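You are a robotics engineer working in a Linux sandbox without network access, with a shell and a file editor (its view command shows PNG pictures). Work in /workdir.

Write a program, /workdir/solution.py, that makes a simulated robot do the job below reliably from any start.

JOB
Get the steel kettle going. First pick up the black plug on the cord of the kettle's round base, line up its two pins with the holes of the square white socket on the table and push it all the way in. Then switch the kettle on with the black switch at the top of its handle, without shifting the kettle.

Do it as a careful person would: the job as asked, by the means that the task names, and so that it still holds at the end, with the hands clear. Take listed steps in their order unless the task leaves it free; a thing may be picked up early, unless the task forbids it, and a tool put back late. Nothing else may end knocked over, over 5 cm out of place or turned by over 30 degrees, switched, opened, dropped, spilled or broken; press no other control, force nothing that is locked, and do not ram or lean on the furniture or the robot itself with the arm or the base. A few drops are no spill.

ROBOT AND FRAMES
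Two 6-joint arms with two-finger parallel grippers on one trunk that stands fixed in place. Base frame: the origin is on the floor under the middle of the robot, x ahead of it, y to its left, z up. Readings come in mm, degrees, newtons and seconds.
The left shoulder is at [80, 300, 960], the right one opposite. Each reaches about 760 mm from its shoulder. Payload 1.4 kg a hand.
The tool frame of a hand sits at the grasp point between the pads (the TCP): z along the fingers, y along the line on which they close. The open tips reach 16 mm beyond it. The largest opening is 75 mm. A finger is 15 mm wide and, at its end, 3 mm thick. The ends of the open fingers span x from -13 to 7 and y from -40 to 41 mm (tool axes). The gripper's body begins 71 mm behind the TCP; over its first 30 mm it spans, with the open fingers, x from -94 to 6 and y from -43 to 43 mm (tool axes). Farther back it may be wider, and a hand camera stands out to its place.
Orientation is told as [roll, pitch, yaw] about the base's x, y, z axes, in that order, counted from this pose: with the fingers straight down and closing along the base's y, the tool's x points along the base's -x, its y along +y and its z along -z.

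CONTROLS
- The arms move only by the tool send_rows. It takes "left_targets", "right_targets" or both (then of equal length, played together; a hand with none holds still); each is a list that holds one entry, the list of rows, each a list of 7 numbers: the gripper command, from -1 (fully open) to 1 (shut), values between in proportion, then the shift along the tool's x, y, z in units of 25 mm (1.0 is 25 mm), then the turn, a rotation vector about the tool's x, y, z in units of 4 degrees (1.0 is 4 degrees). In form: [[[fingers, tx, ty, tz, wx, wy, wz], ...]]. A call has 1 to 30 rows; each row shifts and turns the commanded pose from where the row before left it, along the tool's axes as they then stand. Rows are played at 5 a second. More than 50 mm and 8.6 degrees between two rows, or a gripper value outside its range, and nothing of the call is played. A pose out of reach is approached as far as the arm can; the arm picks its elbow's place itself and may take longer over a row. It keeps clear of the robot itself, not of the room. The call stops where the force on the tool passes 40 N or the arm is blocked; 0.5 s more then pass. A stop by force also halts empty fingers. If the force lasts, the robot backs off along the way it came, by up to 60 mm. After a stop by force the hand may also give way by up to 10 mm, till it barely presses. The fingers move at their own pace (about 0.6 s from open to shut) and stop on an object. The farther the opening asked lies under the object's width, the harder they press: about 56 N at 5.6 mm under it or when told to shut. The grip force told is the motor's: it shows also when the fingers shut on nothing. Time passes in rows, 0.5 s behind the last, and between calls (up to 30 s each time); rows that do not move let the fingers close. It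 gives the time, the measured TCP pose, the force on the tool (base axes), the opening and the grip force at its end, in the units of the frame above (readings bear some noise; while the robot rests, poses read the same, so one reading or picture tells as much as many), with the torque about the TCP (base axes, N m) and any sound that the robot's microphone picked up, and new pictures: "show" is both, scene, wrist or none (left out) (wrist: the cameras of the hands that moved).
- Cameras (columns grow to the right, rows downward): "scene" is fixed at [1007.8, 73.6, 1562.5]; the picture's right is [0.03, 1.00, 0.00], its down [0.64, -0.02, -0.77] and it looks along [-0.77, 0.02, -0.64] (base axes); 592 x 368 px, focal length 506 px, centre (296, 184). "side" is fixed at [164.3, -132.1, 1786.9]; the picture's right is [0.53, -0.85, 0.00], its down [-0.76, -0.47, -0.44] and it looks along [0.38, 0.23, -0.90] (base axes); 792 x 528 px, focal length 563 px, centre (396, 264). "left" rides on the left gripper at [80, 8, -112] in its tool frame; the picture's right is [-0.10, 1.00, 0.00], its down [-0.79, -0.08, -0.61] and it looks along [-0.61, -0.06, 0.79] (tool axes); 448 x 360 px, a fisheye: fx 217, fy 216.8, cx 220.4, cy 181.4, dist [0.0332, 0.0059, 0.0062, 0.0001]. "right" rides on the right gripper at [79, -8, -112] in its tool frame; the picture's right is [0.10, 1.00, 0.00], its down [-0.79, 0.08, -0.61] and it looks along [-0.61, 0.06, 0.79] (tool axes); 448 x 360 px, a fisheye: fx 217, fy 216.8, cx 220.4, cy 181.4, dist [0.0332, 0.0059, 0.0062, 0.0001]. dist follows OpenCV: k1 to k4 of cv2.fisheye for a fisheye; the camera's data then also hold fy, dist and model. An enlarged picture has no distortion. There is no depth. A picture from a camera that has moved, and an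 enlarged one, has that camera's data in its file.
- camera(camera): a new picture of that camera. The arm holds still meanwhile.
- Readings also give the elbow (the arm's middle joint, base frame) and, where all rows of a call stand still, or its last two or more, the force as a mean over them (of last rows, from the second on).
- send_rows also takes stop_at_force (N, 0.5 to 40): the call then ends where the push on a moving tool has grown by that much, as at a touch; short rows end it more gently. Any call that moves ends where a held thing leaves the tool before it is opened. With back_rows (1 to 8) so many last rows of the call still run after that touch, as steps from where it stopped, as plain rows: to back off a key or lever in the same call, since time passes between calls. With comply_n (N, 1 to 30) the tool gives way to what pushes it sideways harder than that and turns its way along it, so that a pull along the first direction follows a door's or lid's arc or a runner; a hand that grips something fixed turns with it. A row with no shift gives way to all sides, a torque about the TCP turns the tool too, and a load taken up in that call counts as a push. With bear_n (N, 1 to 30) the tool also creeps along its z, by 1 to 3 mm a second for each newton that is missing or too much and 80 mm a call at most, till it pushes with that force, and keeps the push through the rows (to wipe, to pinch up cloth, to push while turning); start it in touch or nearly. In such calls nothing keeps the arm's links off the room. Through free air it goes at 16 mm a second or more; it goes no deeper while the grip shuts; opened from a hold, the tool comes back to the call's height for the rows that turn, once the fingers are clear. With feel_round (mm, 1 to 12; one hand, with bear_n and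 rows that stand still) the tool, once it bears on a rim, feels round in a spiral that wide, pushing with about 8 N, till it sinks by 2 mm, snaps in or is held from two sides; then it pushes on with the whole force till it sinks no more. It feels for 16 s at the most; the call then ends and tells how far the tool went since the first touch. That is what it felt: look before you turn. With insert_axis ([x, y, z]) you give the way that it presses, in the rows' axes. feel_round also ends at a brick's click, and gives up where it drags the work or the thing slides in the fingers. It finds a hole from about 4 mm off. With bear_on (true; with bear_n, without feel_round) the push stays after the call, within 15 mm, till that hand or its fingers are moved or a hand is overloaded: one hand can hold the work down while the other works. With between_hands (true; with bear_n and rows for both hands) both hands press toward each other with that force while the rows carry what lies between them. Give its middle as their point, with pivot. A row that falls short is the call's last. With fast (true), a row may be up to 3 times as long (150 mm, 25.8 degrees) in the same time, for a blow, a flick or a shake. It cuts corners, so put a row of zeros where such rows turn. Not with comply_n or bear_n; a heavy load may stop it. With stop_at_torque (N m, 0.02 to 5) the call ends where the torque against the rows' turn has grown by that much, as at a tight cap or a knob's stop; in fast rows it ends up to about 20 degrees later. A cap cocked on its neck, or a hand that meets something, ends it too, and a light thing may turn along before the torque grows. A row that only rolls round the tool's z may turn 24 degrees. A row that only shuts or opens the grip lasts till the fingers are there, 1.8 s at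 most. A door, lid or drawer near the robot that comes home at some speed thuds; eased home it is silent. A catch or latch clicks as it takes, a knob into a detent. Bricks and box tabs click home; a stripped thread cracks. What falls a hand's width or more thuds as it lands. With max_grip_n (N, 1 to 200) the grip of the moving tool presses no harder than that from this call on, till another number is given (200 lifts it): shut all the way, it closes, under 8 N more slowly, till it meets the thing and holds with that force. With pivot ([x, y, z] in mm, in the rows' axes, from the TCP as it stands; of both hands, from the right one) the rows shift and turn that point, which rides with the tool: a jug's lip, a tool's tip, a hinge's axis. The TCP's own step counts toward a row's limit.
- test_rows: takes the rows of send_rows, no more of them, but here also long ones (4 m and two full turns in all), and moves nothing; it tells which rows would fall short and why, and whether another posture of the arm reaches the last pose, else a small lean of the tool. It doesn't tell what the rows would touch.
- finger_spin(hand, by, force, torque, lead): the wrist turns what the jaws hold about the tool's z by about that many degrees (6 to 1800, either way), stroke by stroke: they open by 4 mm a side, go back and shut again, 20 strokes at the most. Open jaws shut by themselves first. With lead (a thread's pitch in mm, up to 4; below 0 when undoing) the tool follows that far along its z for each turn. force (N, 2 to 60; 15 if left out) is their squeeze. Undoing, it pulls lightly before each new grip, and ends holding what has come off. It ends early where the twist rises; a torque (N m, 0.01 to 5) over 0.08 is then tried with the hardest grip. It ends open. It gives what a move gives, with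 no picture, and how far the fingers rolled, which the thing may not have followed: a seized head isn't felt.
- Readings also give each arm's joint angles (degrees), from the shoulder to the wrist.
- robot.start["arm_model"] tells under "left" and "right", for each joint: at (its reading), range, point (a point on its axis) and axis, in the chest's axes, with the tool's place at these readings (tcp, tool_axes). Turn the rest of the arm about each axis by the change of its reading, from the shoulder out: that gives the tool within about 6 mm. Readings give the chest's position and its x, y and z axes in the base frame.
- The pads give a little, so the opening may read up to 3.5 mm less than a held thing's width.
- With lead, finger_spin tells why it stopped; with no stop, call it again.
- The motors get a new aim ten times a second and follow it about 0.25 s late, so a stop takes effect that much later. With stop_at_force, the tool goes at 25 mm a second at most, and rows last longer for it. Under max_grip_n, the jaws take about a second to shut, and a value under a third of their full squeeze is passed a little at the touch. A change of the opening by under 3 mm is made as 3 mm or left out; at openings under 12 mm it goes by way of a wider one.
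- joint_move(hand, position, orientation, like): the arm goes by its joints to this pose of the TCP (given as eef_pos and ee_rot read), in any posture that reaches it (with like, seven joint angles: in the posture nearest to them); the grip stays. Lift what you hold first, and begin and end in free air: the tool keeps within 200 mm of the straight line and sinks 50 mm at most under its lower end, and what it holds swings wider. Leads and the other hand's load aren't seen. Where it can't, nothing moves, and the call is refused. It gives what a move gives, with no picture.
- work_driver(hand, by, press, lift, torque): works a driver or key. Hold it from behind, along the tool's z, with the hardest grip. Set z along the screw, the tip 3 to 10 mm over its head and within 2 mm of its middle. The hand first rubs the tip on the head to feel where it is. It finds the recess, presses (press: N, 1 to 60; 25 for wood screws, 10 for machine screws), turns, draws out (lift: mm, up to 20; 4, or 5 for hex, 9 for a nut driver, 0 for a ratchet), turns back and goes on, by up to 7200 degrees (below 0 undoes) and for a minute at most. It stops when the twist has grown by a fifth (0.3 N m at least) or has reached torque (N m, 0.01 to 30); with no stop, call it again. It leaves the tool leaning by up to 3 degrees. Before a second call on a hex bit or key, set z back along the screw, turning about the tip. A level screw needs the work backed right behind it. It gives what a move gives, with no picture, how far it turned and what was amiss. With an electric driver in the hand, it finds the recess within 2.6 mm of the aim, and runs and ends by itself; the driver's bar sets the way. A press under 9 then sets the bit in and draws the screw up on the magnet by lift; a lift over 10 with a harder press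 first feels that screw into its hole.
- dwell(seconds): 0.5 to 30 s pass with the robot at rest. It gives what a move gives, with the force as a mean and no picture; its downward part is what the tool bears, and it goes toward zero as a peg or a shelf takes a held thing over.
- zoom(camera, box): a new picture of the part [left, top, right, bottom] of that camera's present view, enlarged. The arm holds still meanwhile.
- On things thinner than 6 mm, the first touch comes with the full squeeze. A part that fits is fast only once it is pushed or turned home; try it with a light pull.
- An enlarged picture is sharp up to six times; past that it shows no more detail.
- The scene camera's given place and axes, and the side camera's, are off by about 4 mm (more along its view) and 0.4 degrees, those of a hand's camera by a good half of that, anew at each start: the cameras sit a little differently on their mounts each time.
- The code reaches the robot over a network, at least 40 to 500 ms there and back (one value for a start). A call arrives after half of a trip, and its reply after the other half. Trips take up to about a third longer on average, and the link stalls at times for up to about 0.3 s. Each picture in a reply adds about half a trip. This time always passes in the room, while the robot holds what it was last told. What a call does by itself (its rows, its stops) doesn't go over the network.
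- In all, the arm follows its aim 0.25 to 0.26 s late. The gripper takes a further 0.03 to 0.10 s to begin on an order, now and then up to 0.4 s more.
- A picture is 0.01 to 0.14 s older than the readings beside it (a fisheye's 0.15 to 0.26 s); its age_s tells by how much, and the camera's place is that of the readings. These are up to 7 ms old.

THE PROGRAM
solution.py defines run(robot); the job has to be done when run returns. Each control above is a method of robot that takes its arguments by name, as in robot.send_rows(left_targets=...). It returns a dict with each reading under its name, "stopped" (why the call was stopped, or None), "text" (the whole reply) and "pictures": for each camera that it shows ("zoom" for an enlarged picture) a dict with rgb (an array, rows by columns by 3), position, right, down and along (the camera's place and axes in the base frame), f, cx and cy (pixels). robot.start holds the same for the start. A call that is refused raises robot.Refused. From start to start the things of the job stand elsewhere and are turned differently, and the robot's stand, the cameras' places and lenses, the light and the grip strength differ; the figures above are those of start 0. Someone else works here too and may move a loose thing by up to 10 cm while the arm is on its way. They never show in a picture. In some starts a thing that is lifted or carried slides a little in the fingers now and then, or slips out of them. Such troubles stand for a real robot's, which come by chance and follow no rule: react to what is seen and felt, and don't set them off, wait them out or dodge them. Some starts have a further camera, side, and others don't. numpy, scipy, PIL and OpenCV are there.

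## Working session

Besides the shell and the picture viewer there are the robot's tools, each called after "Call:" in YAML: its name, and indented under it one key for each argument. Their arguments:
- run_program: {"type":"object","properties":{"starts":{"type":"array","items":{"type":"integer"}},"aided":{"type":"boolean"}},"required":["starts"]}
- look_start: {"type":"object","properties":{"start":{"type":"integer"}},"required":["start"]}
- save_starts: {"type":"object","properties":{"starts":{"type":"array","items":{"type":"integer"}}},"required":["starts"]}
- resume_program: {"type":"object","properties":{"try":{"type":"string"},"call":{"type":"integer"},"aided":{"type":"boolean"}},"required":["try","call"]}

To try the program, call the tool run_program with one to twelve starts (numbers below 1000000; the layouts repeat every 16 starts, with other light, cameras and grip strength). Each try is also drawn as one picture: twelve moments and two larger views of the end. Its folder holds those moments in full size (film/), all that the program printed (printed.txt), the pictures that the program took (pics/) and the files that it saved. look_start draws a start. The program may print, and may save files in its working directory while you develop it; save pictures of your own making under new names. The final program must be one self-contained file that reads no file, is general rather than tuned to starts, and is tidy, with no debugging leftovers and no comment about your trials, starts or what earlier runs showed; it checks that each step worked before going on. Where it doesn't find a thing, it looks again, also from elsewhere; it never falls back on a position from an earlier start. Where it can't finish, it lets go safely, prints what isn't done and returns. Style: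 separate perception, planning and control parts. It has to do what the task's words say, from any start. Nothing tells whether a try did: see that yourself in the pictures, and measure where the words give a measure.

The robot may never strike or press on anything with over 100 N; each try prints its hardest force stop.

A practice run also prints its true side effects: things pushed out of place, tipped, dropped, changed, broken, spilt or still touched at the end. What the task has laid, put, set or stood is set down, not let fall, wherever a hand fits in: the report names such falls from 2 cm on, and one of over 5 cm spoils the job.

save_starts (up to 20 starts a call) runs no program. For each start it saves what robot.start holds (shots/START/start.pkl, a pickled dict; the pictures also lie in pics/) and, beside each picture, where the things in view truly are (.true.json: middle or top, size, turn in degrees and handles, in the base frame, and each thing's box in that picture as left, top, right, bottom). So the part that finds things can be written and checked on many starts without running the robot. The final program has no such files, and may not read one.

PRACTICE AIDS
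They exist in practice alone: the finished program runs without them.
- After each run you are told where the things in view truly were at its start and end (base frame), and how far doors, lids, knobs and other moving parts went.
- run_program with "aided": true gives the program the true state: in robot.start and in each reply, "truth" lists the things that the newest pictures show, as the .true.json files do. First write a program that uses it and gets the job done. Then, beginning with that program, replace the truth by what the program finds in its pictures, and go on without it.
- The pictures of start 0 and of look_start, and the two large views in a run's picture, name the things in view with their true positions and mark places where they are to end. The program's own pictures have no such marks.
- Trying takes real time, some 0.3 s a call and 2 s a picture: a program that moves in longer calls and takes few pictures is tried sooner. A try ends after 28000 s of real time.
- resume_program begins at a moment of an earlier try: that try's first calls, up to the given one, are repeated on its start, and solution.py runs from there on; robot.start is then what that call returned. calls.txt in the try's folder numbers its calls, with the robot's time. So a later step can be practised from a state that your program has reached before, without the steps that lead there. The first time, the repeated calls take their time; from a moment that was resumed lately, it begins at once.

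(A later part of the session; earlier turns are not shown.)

```bash
cd /workdir; mkdir -p dev out; cat > dev/common.py <<'E'
import pickle, json, glob, numpy as np, cv2
def load(n):
    s=pickle.load(open(f'/workdir/shots/{n}/start.pkl','rb'))
    T={}
    for f in glob.glob(f'/workdir/shots/{n}/pics/*.true.json'):
        cam=f.split('_')[-1].split('.')[0]
        for t in json.load(open(f))['things']:
            d=T.setdefault(t['name'],dict(t)); d.setdefault('boxes',{})
            if 'box' in t: d['boxes'][cam]=t['box']
    return s,T
def tile(ims,cols,size=None):
    h=max(i.shape[0] for i in ims); w=max(i.shape[1] for i in ims)
    rows=(len(ims)+cols-1)//cols
    o=np.zeros((rows*h,cols*w,3),np.uint8)
    for k,i in enumerate(ims):
        if i.ndim==2: i=np.dstack([i]*3)
        o[k//cols*h:k//cols*h+i.shape[0],k%cols*w:k%cols*w+i.shape[1]]=i
    return o
def save(n,im): cv2.imwrite('/workdir/out/'+n,im[...,::-1] if im.ndim==3 else im)
def label(im,t):
    im=np.ascontiguousarray(im).copy(); cv2.putText(im,str(t),(4,16),0,0.55,(255,255,0),1,cv2.LINE_AA); return im
E
cat > dev/survey.py <<'E'
from common import *
import sys
for n in range(16):
    s,T=load(n)
    print('==',n,'chest',s['chest position'],'L',s['left_eef_pos'],'R',s['right_eef_pos'],s['left_ee_rot'],s['right_ee_rot'])
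    for c in ('scene','side'):
        if c in s['pictures']:
            p=s['pictures'][c]; print('  ',c,p['position'],p['along'],p['f'],p['rgb'].shape)
    for k in ['kettle base plug','socket','kettle switch','steel kettle','kettle base']:
        t=T.get(k)
        if t: print('  ',k,{a:b for a,b in t.items() if a not in('name','box','boxes','moves')},list(t['boxes']))
    print('   others',[k for k in T if 'kettle' not in k and k!='socket'])
for cam in ('scene','side'):
  for g in range(4):
    ims=[label(load(n)[0]['pictures'][cam]['rgb'],n) for n in range(4*g,4*g+4)]
    save(f'{cam}{g}.png',tile(ims,2))
E
cd dev; python3 survey.py
```

```text
== 0 chest [-0.1, -0.0, 960.0] L [306.9, 300.2, 884.5] R [397.4, -299.5, 884.3] [0.5, -0.3, -0.5] [-0.4, -0.1, 0.6]
   scene [1007.8   73.6 1562.5] [-0.7717  0.0216 -0.6356] 505.5 (368, 592, 3)
   side [ 164.3 -132.1 1786.9] [ 0.376   0.2324 -0.897 ] 562.6 (528, 792, 3)
   kettle base plug {'centre': [430.0, 157.0, 741.0], 'size': [36.0, 40.0, 43.0], 'yaw': 32.0, 'tilt': 1, 'foot_top_z': [720.0, 763.0]} ['side', 'scene', 'right']
   socket {'centre': [502.0, -78.0, 746.0], 'size': [84.0, 84.0, 22.0], 'yaw': -135.0, 'tilt': 0, 'foot_top_z': [735.0, 757.0]} ['side', 'scene', 'right', 'left']
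   kettle switch {'centre': [543.0, 235.0, 922.0], 'handles': [[549.0, 228.0, 930.0]], 'axis': [0.71, 0.71, 0.0], 'pivot': [526.0, 252.0, 926.0], 'now': -0.0, 'shut_open': [0.0, 12.0]} ['side', 'scene', 'right']
   steel kettle {'centre': [489.0, 289.0, 831.0], 'size': [224.0, 154.0, 190.0], 'yaw': -45.0, 'tilt': 0, 'foot_top_z': [736.0, 926.0], 'handles': [[561.0, 217.0, 846.0]]} ['side', 'scene', 'right', 'left']
   kettle base {'centre': [474.0, 304.0, 733.0], 'size': [161.0, 161.0, 27.0], 'yaw': -135.0, 'tilt': 0, 'foot_top_z': [720.0, 747.0]} ['side', 'scene', 'right', 'left']
   others ['teaspoon', 'sponge', 'small purple bottle cap', 'small purple bottle', 'small blue stapler arm', 'small blue stapler', 'sugar box lid', 'sugar box']
== 1 chest [-0.0, 0.2, 960.0] L [497.1, 298.9, 861.4] R [397.5, -303.3, 884.5] [0.2, 0.0, -0.6] [-0.3, -0.1, 0.0]
   scene [ 370.1 -564.1 1609.6] [-0.1109  0.7875 -0.6063] 475.5 (368, 592, 3)
   side [ 293.9  -12.7 1853.6] [ 0.1322  0.0852 -0.9876] 540.6 (528, 792, 3)
   kettle base plug {'centre': [284.0, 132.0, 741.0], 'size': [36.0, 40.0, 43.0], 'yaw': -74.0, 'tilt': 3, 'foot_top_z': [719.0, 764.0]} ['side', 'scene', 'right', 'left']
   socket {'centre': [431.0, -7.0, 746.0], 'size': [84.0, 84.0, 22.0], 'yaw': -135.0, 'tilt': 0, 'foot_top_z': [735.0, 757.0]} ['side', 'scene', 'right', 'left']
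   kettle switch {'centre': [472.0, 305.0, 922.0], 'handles': [[479.0, 299.0, 930.0]], 'axis': [0.71, 0.71, 0.0], 'pivot': [455.0, 322.0, 926.0], 'now': -0.0, 'shut_open': [0.0, 12.0]} ['side', 'scene', 'left']
   steel kettle {'centre': [418.0, 359.0, 831.0], 'size': [224.0, 154.0, 190.0], 'yaw': -45.0, 'tilt': 0, 'foot_top_z': [736.0, 926.0], 'handles': [[490.0, 287.0, 846.0]]} ['side', 'scene', 'right', 'left']
   kettle base {'centre': [403.0, 375.0, 733.0], 'size': [161.0, 161.0, 27.0], 'yaw': -135.0, 'tilt': 0, 'foot_top_z': [720.0, 747.0]} ['side', 'scene', 'right']
   others ['small blue stapler arm', 'small blue stapler', 'sugar box lid', 'black mesh pen cup', 'sugar box', 'small pink-lidded box lid', 'small purple bottle cap', 'small pink-lidded box', 'small purple bottle']
== 2 chest [-0.0, -0.0, 960.0] L [307.2, 299.6, 884.9] R [397.5, -297.6, 884.3] [0.5, -0.4, -0.6] [0.4, -0.1, 0.5]
   scene [ 916.1  497.2 1554. ] [-0.6362 -0.4238 -0.6447] 505.5 (368, 592, 3)
   side [ 399.7  276.4 1846.4] [-0.0152 -0.2086 -0.9779] 614.9 (528, 792, 3)
   kettle base plug {'centre': [422.0, 160.0, 741.0], 'size': [36.0, 40.0, 43.0], 'yaw': -39.0, 'tilt': 1, 'foot_top_z': [720.0, 763.0]} ['side', 'scene', 'right', 'left']
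   socket {'centre': [467.0, 28.0, 746.0], 'size': [84.0, 84.0, 22.0], 'yaw': -135.0, 'tilt': 0, 'foot_top_z': [735.0, 757.0]} ['side', 'scene', 'right', 'left']
   kettle switch {'centre': [508.0, 341.0, 922.0], 'handles': [[514.0, 334.0, 930.0]], 'axis': [0.71, 0.71, 0.0], 'pivot': [491.0, 358.0, 926.0], 'now': -0.0, 'shut_open': [0.0, 12.0]} ['side', 'scene']
   steel kettle {'centre': [454.0, 395.0, 831.0], 'size': [224.0, 154.0, 190.0], 'yaw': -45.0, 'tilt': 0, 'foot_top_z': [736.0, 926.0], 'handles': [[526.0, 323.0, 846.0]]} ['side', 'scene', 'right', 'left']
   kettle base {'centre': [438.0, 410.0, 733.0], 'size': [161.0, 161.0, 27.0], 'yaw': -135.0, 'tilt': 0, 'foot_top_z': [720.0, 747.0]} ['side', 'right', 'left']
   others ['teaspoon', 'sponge', 'sugar box lid', 'sugar box', 'small blue stapler arm', 'small purple bottle', 'small blue stapler', 'black mesh pen cup']
== 3 chest [0.1, 0.0, 959.8] L [497.3, 299.4, 884.4] R [397.0, -302.8, 884.3] [0.3, -0.2, -0.5] [-0.3, 0.0, 0.0]
   scene [ 312.3  760.8 1447.9] [ 0.0182 -0.823  -0.5678] 478.1 (368, 592, 3)
   side [ 327.7 -244.  1801.9] [-0.0406  0.4702 -0.8816] 633.7 (528, 792, 3)
   kettle base plug {'centre': [282.0, 186.0, 741.0], 'size': [36.0, 40.0, 43.0], 'yaw': 64.0, 'tilt': 1, 'foot_top_z': [720.0, 763.0]} ['side', 'scene', 'right', 'left']
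   socket {'centre': [431.0, -7.0, 746.0], 'size': [84.0, 84.0, 22.0], 'yaw': -135.0, 'tilt': 0, 'foot_top_z': [735.0, 757.0]} ['side', 'scene', 'right', 'left']
   kettle switch {'centre': [472.0, 305.0, 922.0], 'handles': [[479.0, 299.0, 930.0]], 'axis': [0.71, 0.71, 0.0], 'pivot': [455.0, 322.0, 926.0], 'now': -0.0, 'shut_open': [0.0, 12.0]} ['side', 'scene', 'left']
   steel kettle {'centre': [418.0, 359.0, 831.0], 'size': [224.0, 154.0, 190.0], 'yaw': -45.0, 'tilt': 0, 'foot_top_z': [736.0, 926.0], 'handles': [[490.0, 287.0, 846.0]]} ['side', 'scene', 'right', 'left']
   kettle base {'centre': [403.0, 375.0, 733.0], 'size': [161.0, 161.0, 27.0], 'yaw': -135.0, 'tilt': 0, 'foot_top_z': [720.0, 747.0]} ['side', 'right']
   others ['small blue stapler arm', 'small blue stapler', 'sugar box lid', 'black mesh pen cup', 'sugar box', 'small pink-lidded box lid', 'small pink-lidded box', 'small purple bottle', 'teaspoon']
== 4 chest [-0.0, 0.0, 960.0] L [302.1, 302.6, 889.5] R [397.2, -297.2, 884.0] [0.5, 0.8, 0.0] [0.4, 0.0, 0.5]
   scene [ 920.2 -189.8 1610. ] [-0.6517  0.35   -0.6729] 505.5 (368, 592, 3)
   side [ 206.7   30.  1824.8] [ 0.2291  0.0182 -0.9732] 630.6 (528, 792, 3)
   kettle base plug {'centre': [357.0, 206.0, 741.0], 'size': [36.0, 40.0, 43.0], 'yaw': 25.0, 'tilt': 1, 'foot_top_z': [720.0, 763.0]} ['side', 'scene', 'right', 'left']
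   socket {'centre': [467.0, -42.0, 746.0], 'size': [84.0, 84.0, 22.0], 'yaw': -135.0, 'tilt': 0, 'foot_top_z': [735.0, 757.0]} ['side', 'scene', 'right', 'left']
   kettle switch {'centre': [508.0, 270.0, 922.0], 'handles': [[514.0, 264.0, 930.0]], 'axis': [0.71, 0.71, 0.0], 'pivot': [491.0, 287.0, 926.0], 'now': -0.0, 'shut_open': [0.0, 12.0]} ['side', 'scene']
   steel kettle {'centre': [454.0, 324.0, 831.0], 'size': [224.0, 154.0, 190.0], 'yaw': -45.0, 'tilt': 0, 'foot_top_z': [736.0, 926.0], 'handles': [[526.0, 252.0, 846.0]]} ['side', 'scene', 'right', 'left']
   kettle base {'centre': [438.0, 339.0, 733.0], 'size': [161.0, 161.0, 27.0], 'yaw': -135.0, 'tilt': 0, 'foot_top_z': [720.0, 747.0]} ['side', 'scene', 'right', 'left']
   others ['teaspoon', 'sponge', 'small purple bottle cap', 'small purple bottle', 'small blue stapler arm', 'small blue stapler', 'sugar box lid', 'sugar box', 'black mesh pen cup']
== 5 chest [-0.2, -0.1, 960.0] L [305.2, 302.9, 884.3] R [399.2, -299.1, 884.2] [0.5, 0.0, 0.0] [0.4, -0.4, 0.2]
   scene [ 782.7 -258.9 1698.2] [-0.4139  0.446  -0.7936] 496.2 (368, 592, 3)
   side [ 184.9  -85.7 1812.5] [ 0.3759  0.1779 -0.9094] 559.8 (528, 792, 3)
   kettle base plug {'centre': [391.0, 183.0, 741.0], 'size': [36.0, 40.0, 43.0], 'yaw': 101.0, 'tilt': 2, 'foot_top_z': [719.0, 764.0]} ['side', 'scene', 'right', 'left']
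   socket {'centre': [537.0, -42.0, 746.0], 'size': [84.0, 84.0, 22.0], 'yaw': -135.0, 'tilt': 0, 'foot_top_z': [735.0, 757.0]} ['side', 'scene', 'right', 'left']
   kettle switch {'centre': [578.0, 270.0, 922.0], 'handles': [[585.0, 264.0, 930.0]], 'axis': [0.71, 0.71, 0.0], 'pivot': [561.0, 287.0, 926.0], 'now': -0.0, 'shut_open': [0.0, 12.0]} ['side', 'scene', 'right']
   steel kettle {'centre': [524.0, 324.0, 831.0], 'size': [224.0, 154.0, 190.0], 'yaw': -45.0, 'tilt': 0, 'foot_top_z': [736.0, 926.0], 'handles': [[596.0, 252.0, 846.0]]} ['side', 'scene', 'right', 'left']
   kettle base {'centre': [509.0, 339.0, 733.0], 'size': [161.0, 161.0, 27.0], 'yaw': -135.0, 'tilt': 0, 'foot_top_z': [720.0, 747.0]} ['side', 'scene', 'right', 'left']
   others ['teaspoon', 'sponge', 'small purple bottle cap', 'small purple bottle', 'small blue stapler arm', 'small blue stapler', 'sugar box lid', 'sugar box']
== 6 chest [0.1, -0.2, 960.0] L [306.5, 299.9, 884.8] R [396.5, -300.7, 884.2] [0.3, -0.3, -0.6] [0.3, 0.1, 0.1]
   scene [1015.2   48.  1554.9] [-0.7768  0.067  -0.6262] 505.5 (368, 592, 3)
   side [ 141.8   49.1 1800.6] [ 0.3544 -0.0272 -0.9347] 674.6 (528, 792, 3)
   kettle base plug {'centre': [425.0, -21.0, 741.0], 'size': [36.0, 40.0, 43.0], 'yaw': 83.0, 'tilt': 2, 'foot_top_z': [719.0, 764.0]} ['side', 'scene', 'right', 'left']
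   socket {'centre': [502.0, -78.0, 746.0], 'size': [84.0, 84.0, 22.0], 'yaw': -135.0, 'tilt': 0, 'foot_top_z': [735.0, 757.0]} ['side', 'scene', 'right', 'left']
   kettle switch {'centre': [543.0, 235.0, 922.0], 'handles': [[549.0, 228.0, 930.0]], 'axis': [0.71, 0.71, 0.0], 'pivot': [526.0, 252.0, 926.0], 'now': -0.0, 'shut_open': [0.0, 12.0]} ['side', 'scene']
   steel kettle {'centre': [489.0, 289.0, 831.0], 'size': [224.0, 154.0, 190.0], 'yaw': -45.0, 'tilt': 0, 'foot_top_z': [736.0, 926.0], 'handles': [[561.0, 217.0, 846.0]]} ['side', 'scene', 'right', 'left']
   kettle base {'centre': [474.0, 304.0, 733.0], 'size': [161.0, 161.0, 27.0], 'yaw': -135.0, 'tilt': 0, 'foot_top_z': [720.0, 747.0]} ['side', 'scene', 'right', 'left']
   others ['teaspoon', 'sponge', 'small purple bottle cap', 'small purple bottle', 'small blue stapler arm', 'small blue stapler', 'sugar box lid', 'sugar box']
== 7 chest [0.1, -0.1, 960.1] L [306.7, 300.2, 887.2] R [395.3, -297.2, 885.7] [0.4, -0.3, -0.6] [0.5, 0.5, 0.6]
   scene [ 604.9  514.9 1664.5] [-0.2787 -0.4964 -0.8222] 505.5 (368, 592, 3)
   side [ 362.9  -62.1 1837.9] [ 0.0061  0.2272 -0.9738] 629.2 (528, 792, 3)
   kettle base plug {'centre': [415.0, 187.0, 741.0], 'size': [36.0, 40.0, 43.0], 'yaw': -131.0, 'tilt': 1, 'foot_top_z': [720.0, 763.0]} ['side', 'scene', 'right']
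   socket {'centre': [467.0, -42.0, 746.0], 'size': [84.0, 84.0, 22.0], 'yaw': -135.0, 'tilt': 0, 'foot_top_z': [735.0, 757.0]} ['side', 'scene', 'right', 'left']
   kettle switch {'centre': [508.0, 270.0, 922.0], 'handles': [[514.0, 264.0, 930.0]], 'axis': [0.71, 0.71, 0.0], 'pivot': [491.0, 287.0, 926.0], 'now': -0.0, 'shut_open': [0.0, 12.0]} ['side', 'scene']
   steel kettle {'centre': [454.0, 324.0, 831.0], 'size': [224.0, 154.0, 190.0], 'yaw': -45.0, 'tilt': 0, 'foot_top_z': [736.0, 926.0], 'handles': [[526.0, 252.0, 846.0]]} ['side', 'scene', 'right', 'left']
   kettle base {'centre': [438.0, 339.0, 733.0], 'size': [161.0, 161.0, 27.0], 'yaw': -135.0, 'tilt': 0, 'foot_top_z': [720.0, 747.0]} ['side', 'right', 'left']
   others ['teaspoon', 'sponge', 'small purple bottle cap', 'small purple bottle', 'small blue stapler arm', 'small blue stapler', 'sugar box lid', 'sugar box', 'black mesh pen cup']
== 8 chest [-0.1, 0.1, 959.9] L [306.0, 297.6, 884.6] R [396.1, -296.8, 884.1] [-0.4, -0.2, -0.6] [0.5, 0.2, 0.7]
   scene [ 687.8 -526.9 1523. ] [-0.3962  0.7297 -0.5573] 454.6 (368, 592, 3)
   side [ 409.6   -7.8 1842.5] [-0.0111  0.1434 -0.9896] 665.7 (528, 792, 3)
   kettle base plug {'centre': [325.0, 227.0, 741.0], 'size': [36.0, 40.0, 43.0], 'yaw': -177.0, 'tilt': 4, 'foot_top_z': [719.0, 764.0]} ['side', 'scene', 'right', 'left']
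   socket {'centre': [467.0, -42.0, 746.0], 'size': [84.0, 84.0, 22.0], 'yaw': -135.0, 'tilt': 0, 'foot_top_z': [735.0, 757.0]} ['side', 'scene', 'right', 'left']
   kettle switch {'centre': [508.0, 270.0, 922.0], 'handles': [[514.0, 264.0, 930.0]], 'axis': [0.71, 0.71, 0.0], 'pivot': [491.0, 287.0, 926.0], 'now': -0.0, 'shut_open': [0.0, 12.0]} ['side', 'scene']
   steel kettle {'centre': [454.0, 324.0, 831.0], 'size': [224.0, 154.0, 190.0], 'yaw': -45.0, 'tilt': 0, 'foot_top_z': [736.0, 926.0], 'handles': [[526.0, 252.0, 846.0]]} ['side', 'scene', 'right', 'left']
   kettle base {'centre': [438.0, 339.0, 733.0], 'size': [161.0, 161.0, 27.0], 'yaw': -135.0, 'tilt': 0, 'foot_top_z': [720.0, 747.0]} ['side', 'scene', 'right', 'left']
   others ['teaspoon', 'sponge', 'small purple bottle cap', 'small purple bottle', 'small blue stapler arm', 'small blue stapler', 'sugar box lid', 'sugar box', 'black mesh pen cup']
== 9 chest [0.1, -0.0, 960.0] L [302.6, 302.7, 891.7] R [396.6, -303.1, 884.4] [0.4, 0.7, 0.0] [-0.4, 0.1, -0.1]
   scene [ 697.3 -432.1 1622.5] [-0.398   0.6215 -0.6748] 472.7 (368, 592, 3)
   side [ 164.5   51.6 1815. ] [ 0.2718 -0.0021 -0.9624] 637.9 (528, 792, 3)
   kettle base plug {'centre': [362.0, 243.0, 741.0], 'size': [36.0, 40.0, 43.0], 'yaw': -33.0, 'tilt': 1, 'foot_top_z': [719.0, 763.0]} ['side', 'scene', 'left']
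   socket {'centre': [467.0, -42.0, 746.0], 'size': [84.0, 84.0, 22.0], 'yaw': -135.0, 'tilt': 0, 'foot_top_z': [735.0, 757.0]} ['side', 'scene', 'right', 'left']
   kettle switch {'centre': [508.0, 270.0, 922.0], 'handles': [[514.0, 264.0, 930.0]], 'axis': [0.71, 0.71, 0.0], 'pivot': [491.0, 287.0, 926.0], 'now': -0.0, 'shut_open': [0.0, 12.0]} ['side', 'scene']
   steel kettle {'centre': [454.0, 324.0, 831.0], 'size': [224.0, 154.0, 190.0], 'yaw': -45.0, 'tilt': 0, 'foot_top_z': [736.0, 926.0], 'handles': [[526.0, 252.0, 846.0]]} ['side', 'scene', 'right', 'left']
   kettle base {'centre': [438.0, 339.0, 733.0], 'size': [161.0, 161.0, 27.0], 'yaw': -135.0, 'tilt': 0, 'foot_top_z': [720.0, 747.0]} ['side', 'scene', 'right', 'left']
   others ['teaspoon', 'sponge', 'small purple bottle cap', 'small purple bottle', 'small blue stapler arm', 'small blue stapler', 'sugar box lid', 'sugar box', 'black mesh pen cup']
== 10 chest [-0.2, -0.1, 960.2] L [497.3, 299.9, 888.4] R [397.0, -299.8, 884.4] [-0.4, -0.5, -0.3] [-0.3, -0.1, 0.5]
   scene [ 332.4 -576.8 1575.9] [-0.0354  0.8198 -0.5715] 471.3 (368, 592, 3)
   side [   6.7 -230.1 2107. ] [ 0.3063  0.3225 -0.8956] 725.3 (528, 792, 3)
   kettle base plug {'centre': [336.0, 227.0, 741.0], 'size': [36.0, 40.0, 43.0], 'yaw': -86.0, 'tilt': 0, 'foot_top_z': [720.0, 763.0]} ['side', 'scene', 'left']
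   socket {'centre': [431.0, -7.0, 746.0], 'size': [84.0, 84.0, 22.0], 'yaw': -135.0, 'tilt': 0, 'foot_top_z': [735.0, 757.0]} ['side', 'right', 'left']
   kettle switch {'centre': [472.0, 305.0, 922.0], 'handles': [[479.0, 299.0, 930.0]], 'axis': [0.71, 0.71, 0.0], 'pivot': [455.0, 322.0, 926.0], 'now': -0.0, 'shut_open': [0.0, 12.0]} ['side', 'scene', 'left']
   steel kettle {'centre': [418.0, 359.0, 831.0], 'size': [224.0, 154.0, 190.0], 'yaw': -45.0, 'tilt': 0, 'foot_top_z': [736.0, 926.0], 'handles': [[490.0, 287.0, 846.0]]} ['side', 'scene', 'right', 'left']
   kettle base {'centre': [403.0, 375.0, 733.0], 'size': [161.0, 161.0, 27.0], 'yaw': -135.0, 'tilt': 0, 'foot_top_z': [720.0, 747.0]} ['side', 'scene', 'right']
   others ['small blue stapler arm', 'small blue stapler', 'sugar box lid', 'black mesh pen cup', 'sugar box', 'small pink-lidded box lid', 'small pink-lidded box', 'small purple bottle', 'teaspoon']
== 11 chest [-0.2, -0.0, 960.0] L [305.6, 302.4, 885.2] R [397.7, -298.9, 884.3] [0.3, -0.1, 0.1] [-0.3, -0.1, 0.7]
   scene [1067.2 -159.4 1451.7] [-0.8204  0.3061 -0.4829] 505.5 (368, 592, 3)
   side [ 257.5  -11.  1833.7] [ 0.2143  0.0592 -0.975 ] 643.3 (528, 792, 3)
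   kettle base plug {'centre': [368.0, 229.0, 741.0], 'size': [36.0, 40.0, 43.0], 'yaw': -17.0, 'tilt': 1, 'foot_top_z': [720.0, 763.0]} ['side', 'scene', 'right', 'left']
   socket {'centre': [467.0, -42.0, 746.0], 'size': [84.0, 84.0, 22.0], 'yaw': -135.0, 'tilt': 0, 'foot_top_z': [735.0, 757.0]} ['side', 'scene', 'right', 'left']
   kettle switch {'centre': [508.0, 270.0, 922.0], 'handles': [[514.0, 264.0, 930.0]], 'axis': [0.71, 0.71, 0.0], 'pivot': [491.0, 287.0, 926.0], 'now': -0.0, 'shut_open': [0.0, 12.0]} ['side', 'scene']
   steel kettle {'centre': [454.0, 324.0, 831.0], 'size': [224.0, 154.0, 190.0], 'yaw': -45.0, 'tilt': 0, 'foot_top_z': [736.0, 926.0], 'handles': [[526.0, 252.0, 846.0]]} ['side', 'scene', 'right', 'left']
   kettle base {'centre': [438.0, 339.0, 733.0], 'size': [161.0, 161.0, 27.0], 'yaw': -135.0, 'tilt': 0, 'foot_top_z': [720.0, 747.0]} ['side', 'scene', 'right', 'left']
   others ['teaspoon', 'sponge', 'small purple bottle cap', 'small purple bottle', 'small blue stapler arm', 'small blue stapler', 'sugar box lid', 'sugar box', 'black mesh pen cup']
== 12 chest [0.1, 0.0, 960.0] L [304.0, 300.1, 884.6] R [396.9, -303.2, 884.4] [-0.4, 0.3, -0.1] [-0.4, 0.0, -0.1]
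   scene [ 385.7  516.7 1696.8] [ 0.0049 -0.5105 -0.8598] 505.5 (368, 592, 3)
   side [ 171.1  -94.6 1804.9] [ 0.3356  0.189  -0.9228] 560.4 (528, 792, 3)
   kettle base plug {'centre': [402.0, 48.0, 741.0], 'size': [36.0, 40.0, 43.0], 'yaw': 133.0, 'tilt': 1, 'foot_top_z': [719.0, 764.0]} ['side', 'scene', 'right', 'left']
   socket {'centre': [467.0, -42.0, 746.0], 'size': [84.0, 84.0, 22.0], 'yaw': -135.0, 'tilt': 0, 'foot_top_z': [735.0, 757.0]} ['side', 'scene', 'right', 'left']
   kettle switch {'centre': [508.0, 270.0, 922.0], 'handles': [[514.0, 264.0, 930.0]], 'axis': [0.71, 0.71, 0.0], 'pivot': [491.0, 287.0, 926.0], 'now': -0.0, 'shut_open': [0.0, 12.0]} ['side', 'scene']
   steel kettle {'centre': [454.0, 324.0, 831.0], 'size': [224.0, 154.0, 190.0], 'yaw': -45.0, 'tilt': 0, 'foot_top_z': [736.0, 926.0], 'handles': [[526.0, 252.0, 846.0]]} ['side', 'scene', 'right', 'left']
   kettle base {'centre': [438.0, 339.0, 733.0], 'size': [161.0, 161.0, 27.0], 'yaw': -135.0, 'tilt': 0, 'foot_top_z': [720.0, 747.0]} ['side', 'right', 'left']
   others ['teaspoon', 'sponge', 'small purple bottle cap', 'small purple bottle', 'small blue stapler arm', 'small blue stapler', 'sugar box lid', 'sugar box', 'black mesh pen cup']
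== 13 chest [0.2, 0.0, 960.0] L [496.1, 299.4, 881.6] R [398.2, -297.9, 884.1] [0.4, 0.3, -0.5] [0.0, -0.3, 0.6]
   scene [ 598.3 -611.2 1491.1] [-0.3183  0.815  -0.4842] 483.0 (368, 592, 3)
   side [ 390.2 -294.2 2156.3] [-0.0727  0.3655 -0.928 ] 725.3 (528, 792, 3)
   kettle base plug {'centre': [293.0, 193.0, 741.0], 'size': [36.0, 40.0, 43.0], 'yaw': -151.0, 'tilt': 4, 'foot_top_z': [719.0, 764.0]} ['side', 'scene', 'right', 'left']
   socket {'centre': [431.0, -7.0, 746.0], 'size': [84.0, 84.0, 22.0], 'yaw': -135.0, 'tilt': 0, 'foot_top_z': [735.0, 757.0]} ['side', 'scene', 'right', 'left']
   kettle switch {'centre': [472.0, 305.0, 922.0], 'handles': [[479.0, 299.0, 930.0]], 'axis': [0.71, 0.71, 0.0], 'pivot': [455.0, 322.0, 926.0], 'now': -0.0, 'shut_open': [0.0, 12.0]} ['side', 'scene', 'left']
   steel kettle {'centre': [418.0, 359.0, 831.0], 'size': [224.0, 154.0, 190.0], 'yaw': -45.0, 'tilt': 0, 'foot_top_z': [736.0, 926.0], 'handles': [[490.0, 287.0, 846.0]]} ['side', 'scene', 'right', 'left']
   kettle base {'centre': [403.0, 375.0, 733.0], 'size': [161.0, 161.0, 27.0], 'yaw': -135.0, 'tilt': 0, 'foot_top_z': [720.0, 747.0]} ['side', 'scene', 'right']
   others ['small blue stapler arm', 'small blue stapler', 'sugar box lid', 'black mesh pen cup', 'sugar box', 'small pink-lidded box lid', 'small pink-lidded box', 'teaspoon', 'patterned mug']
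== 14 chest [0.0, 0.0, 960.1] L [305.0, 302.1, 884.2] R [396.1, -300.5, 884.0] [0.2, 0.1, 0.0] [0.4, 0.3, 0.0]
   scene [ 217.6 -429.5 1677.6] [ 0.156   0.5998 -0.7848] 299.0 (368, 592, 3)
   side [ 199.8  165.  1829.6] [ 0.2314 -0.0471 -0.9717] 682.6 (528, 792, 3)
   kettle base plug {'centre': [394.0, 184.0, 741.0], 'size': [36.0, 40.0, 43.0], 'yaw': 70.0, 'tilt': 1, 'foot_top_z': [720.0, 763.0]} ['side', 'scene', 'right', 'left']
   socket {'centre': [502.0, -7.0, 746.0], 'size': [84.0, 84.0, 22.0], 'yaw': -135.0, 'tilt': 0, 'foot_top_z': [735.0, 757.0]} ['side', 'scene', 'right', 'left']
   kettle switch {'centre': [543.0, 305.0, 922.0], 'handles': [[549.0, 299.0, 930.0]], 'axis': [0.71, 0.71, 0.0], 'pivot': [526.0, 322.0, 926.0], 'now': -0.0, 'shut_open': [0.0, 12.0]} ['side', 'scene']
   steel kettle {'centre': [489.0, 359.0, 831.0], 'size': [224.0, 154.0, 190.0], 'yaw': -45.0, 'tilt': 0, 'foot_top_z': [736.0, 926.0], 'handles': [[561.0, 287.0, 846.0]]} ['side', 'scene', 'right', 'left']
   kettle base {'centre': [474.0, 375.0, 733.0], 'size': [161.0, 161.0, 27.0], 'yaw': -135.0, 'tilt': 0, 'foot_top_z': [720.0, 747.0]} ['side', 'scene', 'right', 'left']
   others ['teaspoon', 'sponge', 'small purple bottle cap', 'small purple bottle', 'sugar box lid', 'small blue stapler arm', 'small blue stapler', 'sugar box']
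== 15 chest [0.3, 0.2, 960.1] L [498.7, 303.0, 869.0] R [398.4, -301.4, 884.4] [0.3, -0.7, -0.1] [-0.4, -0.3, 0.3]
   scene [ 926.8 -389.9 1527.1] [-0.6448  0.5552 -0.5253] 505.5 (368, 592, 3)
   side [ 144.8  -88.7 1808.7] [ 0.3213  0.1747 -0.9307] 526.8 (528, 792, 3)
   kettle base plug {'centre': [326.0, 87.0, 741.0], 'size': [36.0, 40.0, 43.0], 'yaw': 45.0, 'tilt': 3, 'foot_top_z': [719.0, 764.0]} ['side', 'scene', 'right', 'left']
   socket {'centre': [431.0, -7.0, 746.0], 'size': [84.0, 84.0, 22.0], 'yaw': -135.0, 'tilt': 0, 'foot_top_z': [735.0, 757.0]} ['side', 'scene', 'right', 'left']
   kettle switch {'centre': [472.0, 305.0, 922.0], 'handles': [[479.0, 299.0, 930.0]], 'axis': [0.71, 0.71, 0.0], 'pivot': [455.0, 322.0, 926.0], 'now': -0.0, 'shut_open': [0.0, 12.0]} ['side', 'scene', 'left']
   steel kettle {'centre': [418.0, 359.0, 831.0], 'size': [224.0, 154.0, 190.0], 'yaw': -45.0, 'tilt': 0, 'foot_top_z': [736.0, 926.0], 'handles': [[490.0, 287.0, 846.0]]} ['side', 'scene', 'right', 'left']
   kettle base {'centre': [403.0, 375.0, 733.0], 'size': [161.0, 161.0, 27.0], 'yaw': -135.0, 'tilt': 0, 'foot_top_z': [720.0, 747.0]} ['side', 'scene', 'right']
   others ['small blue stapler arm', 'small blue stapler', 'sugar box lid', 'black mesh pen cup', 'sugar box', 'small pink-lidded box lid', 'small pink-lidded box', 'patterned mug', 'teaspoon']
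```

View /workdir/out/scene0.png

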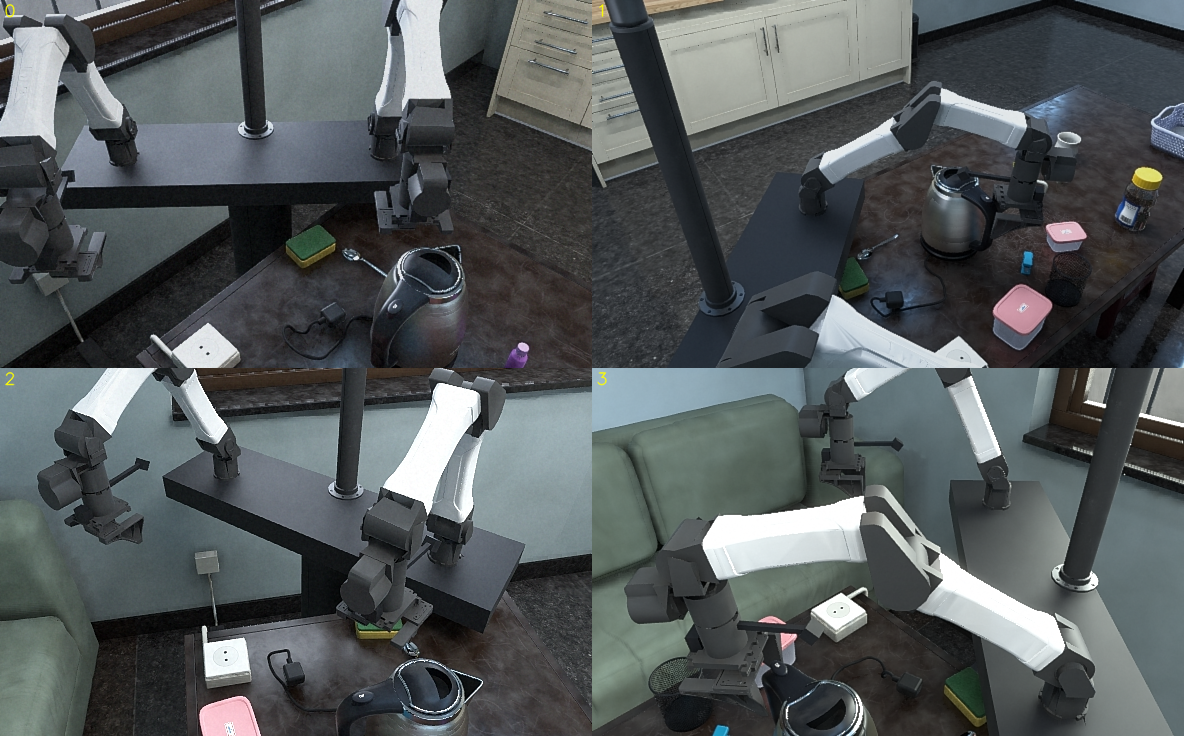

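View /workdir/out/side0.png

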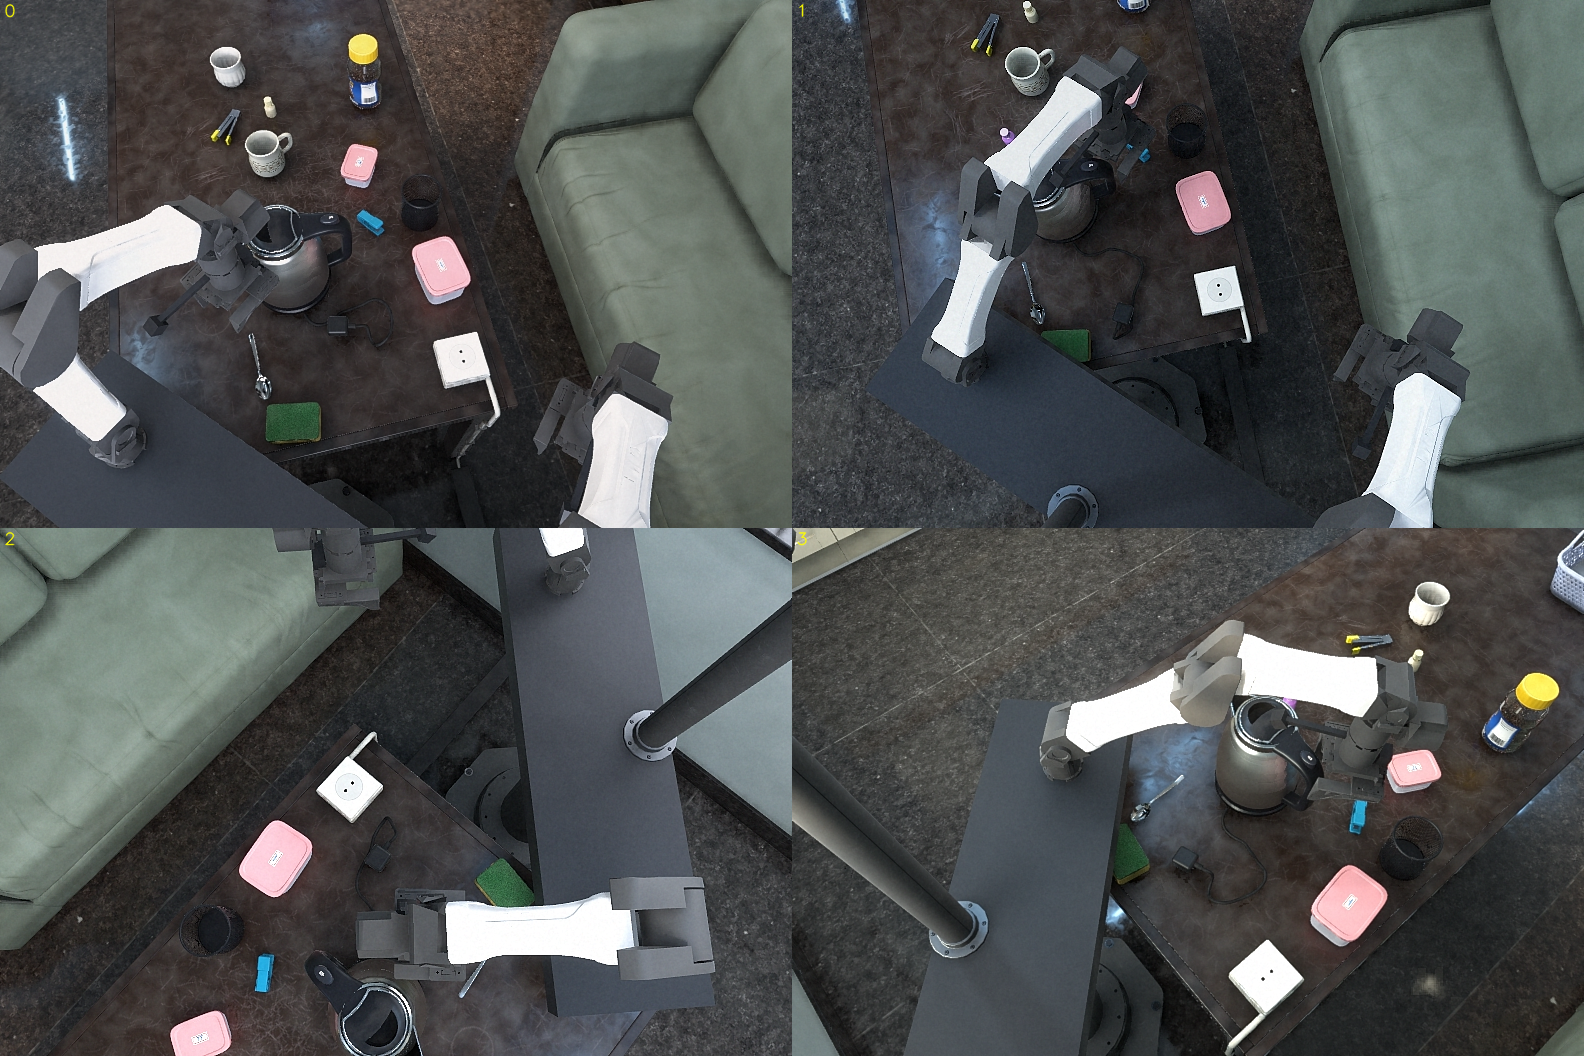

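View /workdir/out/scene2.png

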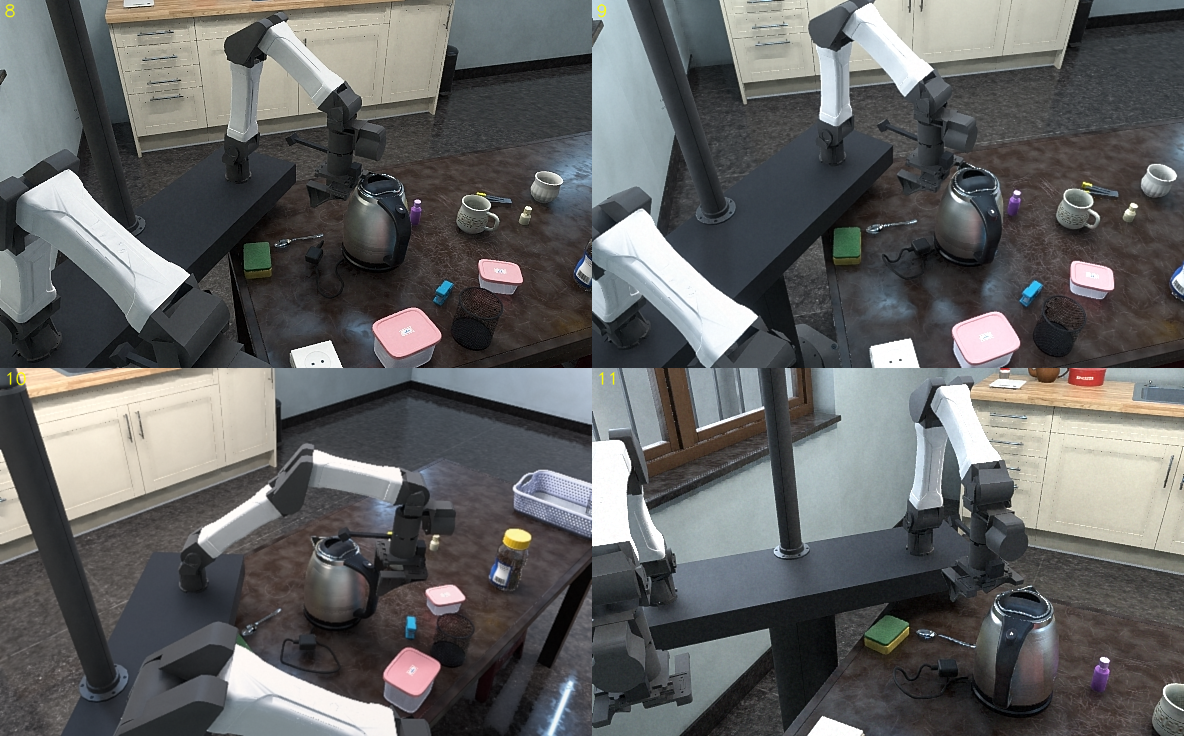

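```bash
cd /workdir; cat > solution.py <<'E'
import numpy as np, pickle, cv2
def run(robot):
    s=robot.start
    T={t['name']:t for t in s['truth']}
    print(s['truth'][:3])
    out=[]
    for cam in ('scene','side'):
        p=s['pictures'][cam]
        for name,half in (('kettle base plug',50),('socket',75),('kettle switch',60),('steel kettle',170)):
            d=np.array(T[name]['centre'])-p['position']
            z=d@p['along']; u=p['cx']+p['f']*(d@p['right'])/z; v=p['cy']+p['f']*(d@p['down'])/z
            h=half*p['f']/z
            box=[int(u-h),int(v-h),int(u+h),int(v+h)]
            try:
                r=robot.zoom(camera=cam,box=box)
                q=r['pictures']['zoom']
                print(cam,name,box,{a:(b if a!='rgb' else b.shape) for a,b in q.items()}, list(r.keys()))
                print(r['text'])
            except robot.Refused as e:
                print('refused',box,e)
    for box in ([150,120,300,270],[0,0,448,360],[0,0,100,100],[124,106,324,256]):
        r=robot.zoom(camera='left',box=box)
        q=r['pictures']['zoom']
        print(box,{a:(b if a!='rgb' else b.shape) for a,b in q.items()})
    r=robot.camera(camera='left'); print(r['text'])
    r=robot.dwell(seconds=0.5); print(r['text'], r.keys())
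E
```

```text
(no output)
```

Call:
run_program:
  starts: [0]
  aided: true

```text
start 0: the program ran to its end; ended at 5 s after 14 calls; force stops 0; side effects: none; picture: runs/002_start0/film.png
truly, at the start (base frame, mm): kettle base plug middle [430.0, 157.0, 741.0], turned 32.0 degrees; socket middle [502.0, -78.0, 746.0], turned -135.0 degrees; kettle switch middle [543.0, 235.0, 922.0], turned to -0.0 degrees (shut 0.0, open 12.0); kettle lid middle [476.0, 303.0, 923.0], turned to -0.0 degrees (shut 0.0, open 85.0); teaspoon middle [288.0, 249.0, 727.0], turned -129.0 degrees; steel kettle middle [489.0, 289.0, 831.0], turned -45.0 degrees; kettle base middle [474.0, 304.0, 733.0], turned -135.0 degrees; sponge middle [237.0, 124.0, 736.0]; kettle base cord middle [465.0, 129.0, 740.0]; small purple bottle cap middle [534.0, 470.0, 786.0], turned -135.0 degrees; small purple bottle middle [534.0, 470.0, 755.0], turned -135.0 degrees; small blue stapler arm middle [668.0, 237.0, 741.0], turned to -0.0 degrees (shut 0.0, open 13.0); small blue stapler middle [668.0, 237.0, 730.0], turned -100.0 degrees; sugar box lid middle [633.0, 46.0, 786.0], turned -127.0 degrees; sugar box middle [633.0, 46.0, 754.0], turned -127.0 degrees
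truly, at the end (base frame, mm): kettle base plug middle [430.0, 157.0, 741.0], turned 32.0 degrees; socket middle [502.0, -78.0, 746.0], turned -135.0 degrees; kettle switch middle [543.0, 235.0, 922.0], turned to -0.0 degrees (shut 0.0, open 12.0); kettle lid middle [476.0, 303.0, 923.0], turned to -0.0 degrees (shut 0.0, open 85.0); teaspoon middle [288.0, 249.0, 727.0], turned -129.0 degrees; steel kettle middle [489.0, 289.0, 831.0], turned -45.0 degrees; kettle base middle [474.0, 304.0, 733.0], turned -135.0 degrees; sponge middle [237.0, 124.0, 736.0]; kettle base cord middle [465.0, 129.0, 740.0]; small purple bottle cap middle [534.0, 470.0, 786.0], turned -135.0 degrees; small purple bottle middle [534.0, 470.0, 755.0], turned -135.0 degrees; small blue stapler arm middle [668.0, 237.0, 741.0], turned to -0.0 degrees (shut 0.0, open 13.0); small blue stapler middle [668.0, 237.0, 730.0], turned -100.0 degrees; sugar box lid middle [633.0, 46.0, 786.0], turned -127.0 degrees; sugar box middle [633.0, 46.0, 754.0], turned -127.0 degrees
truly, parts that move: kettle switch turns from 0 (shut) to 12 (open) degrees: -0 at the start, -0 to -0 on the way, -0 at the end; kettle lid turns from 0 (shut) to 85 (open) degrees: -0 at the start, -0 to -0 on the way, -0 at the end; small blue stapler arm turns from 0 (shut) to 13 (open) degrees: -0 at the start, -0 to -0 on the way, -0 at the end
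 -0.4715, -0.442 ]), 'along': array([ 0.376 ,  0.2324, -0.897 ]), 'f': 1668.7, 'cx': 688.2, 'cy': 302.6, 'age_s': 0.123, 'rgb': (528, 792, 3)} ['stopped', 'text', '2.97 times; it has an f, cx and cy of its own', 'truth', 'pictures']
2.97 times; it has an f, cx and cy of its own
[150, 120, 300, 270] {'position': array([226.6, 307.2, 996.5]), 'right': array([0.108 , 0.9941, 0.0088]), 'down': array([ 0.7834, -0.0905,  0.6149]), 'along': array([ 0.6122, -0.0595, -0.7885]), 'f': 591.9, 'cx': 209.0, 'cy': 180.3, 'age_s': 0.246, 'rgb': (448, 448, 3)}
[0, 0, 448, 360] {'position': array([226.6, 307.2, 996.5]), 'right': array([0.108 , 0.9941, 0.0088]), 'down': array([ 0.7834, -0.0905,  0.6149]), 'along': array([ 0.6122, -0.0595, -0.7885]), 'f': 104.5, 'cx': 223.8, 'cy': 223.8, 'age_s': 0.235, 'rgb': (448, 448, 3)}
[0, 0, 100, 100] {'position': array([226.6, 307.2, 996.5]), 'right': array([0.108 , 0.9941, 0.0088]), 'down': array([ 0.7834, -0.0905,  0.6149]), 'along': array([ 0.6122, -0.0595, -0.7885]), 'f': 262.0, 'cx': 561.7, 'cy': 561.7, 'age_s': 0.218, 'rgb': (448, 448, 3)}
[124, 106, 324, 256] {'position': array([226.6, 307.2, 996.5]), 'right': array([0.108 , 0.9941, 0.0088]), 'down': array([ 0.7834, -0.0905,  0.6149]), 'along': array([ 0.6122, -0.0595, -0.7885]), 'f': 436.9, 'cx': 214.6, 'cy': 224.7, 'age_s': 0.244, 'rgb': (448, 448, 3)}
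taken
time_s: 4.6
left_eef_pos: [306.9, 300.1, 884.5]
left_ee_rot: [0.5, -0.3, -0.5]
left_force: [-0.4, -0.2, -0.1]
left_mean force: [0.17, -0.4, 0.12]
left_torque: [-0.03, 0.01, -0.02]
left_opening: 75.0
left_finger_force: 0.0
left_joint angles: [0.4, 7.9, 0.0, 118.3, 53.4, 90.5, -0.2]
left_elbow: [115.9, 300.0, 1220.9]
right_eef_pos: [397.4, -299.3, 884.3]
right_ee_rot: [-0.4, -0.1, 0.6]
right_force: [-0.1, 0.1, 0.5]
right_mean force: [-0.17, 0.38, -0.08]
right_torque: [-0.03, -0.01, -0.02]
right_opening: 75.0
right_finger_force: 0.1
right_joint angles: [0.3, 26.8, 0.0, 93.4, 59.7, 90.4, -0.3]
right_elbow: [199.1, -299.0, 1195.9]
chest position: [-0.1, -0.0, 960.0]
chest axes: [[1.0, 0.0, 0.0], [0.0, 1.0, 0.0], [0.0, 0.0, 1.0]] dict_keys(['stopped', 'text', 'time_s', 'left_eef_pos', 'left_ee_rot', 'left_force', 'left_mean force', 'left_torque', 'left_opening', 'left_finger_force', 'left_joint angles', 'left_elbow', 'right_eef_pos', 'right_ee_rot', 'right_force', 'right_mean force', 'right_torque', 'right_opening', 'right_finger_force', 'right_joint angles', 'right_elbow', 'chest position', 'chest axes', 'truth', 'pictures'])
```

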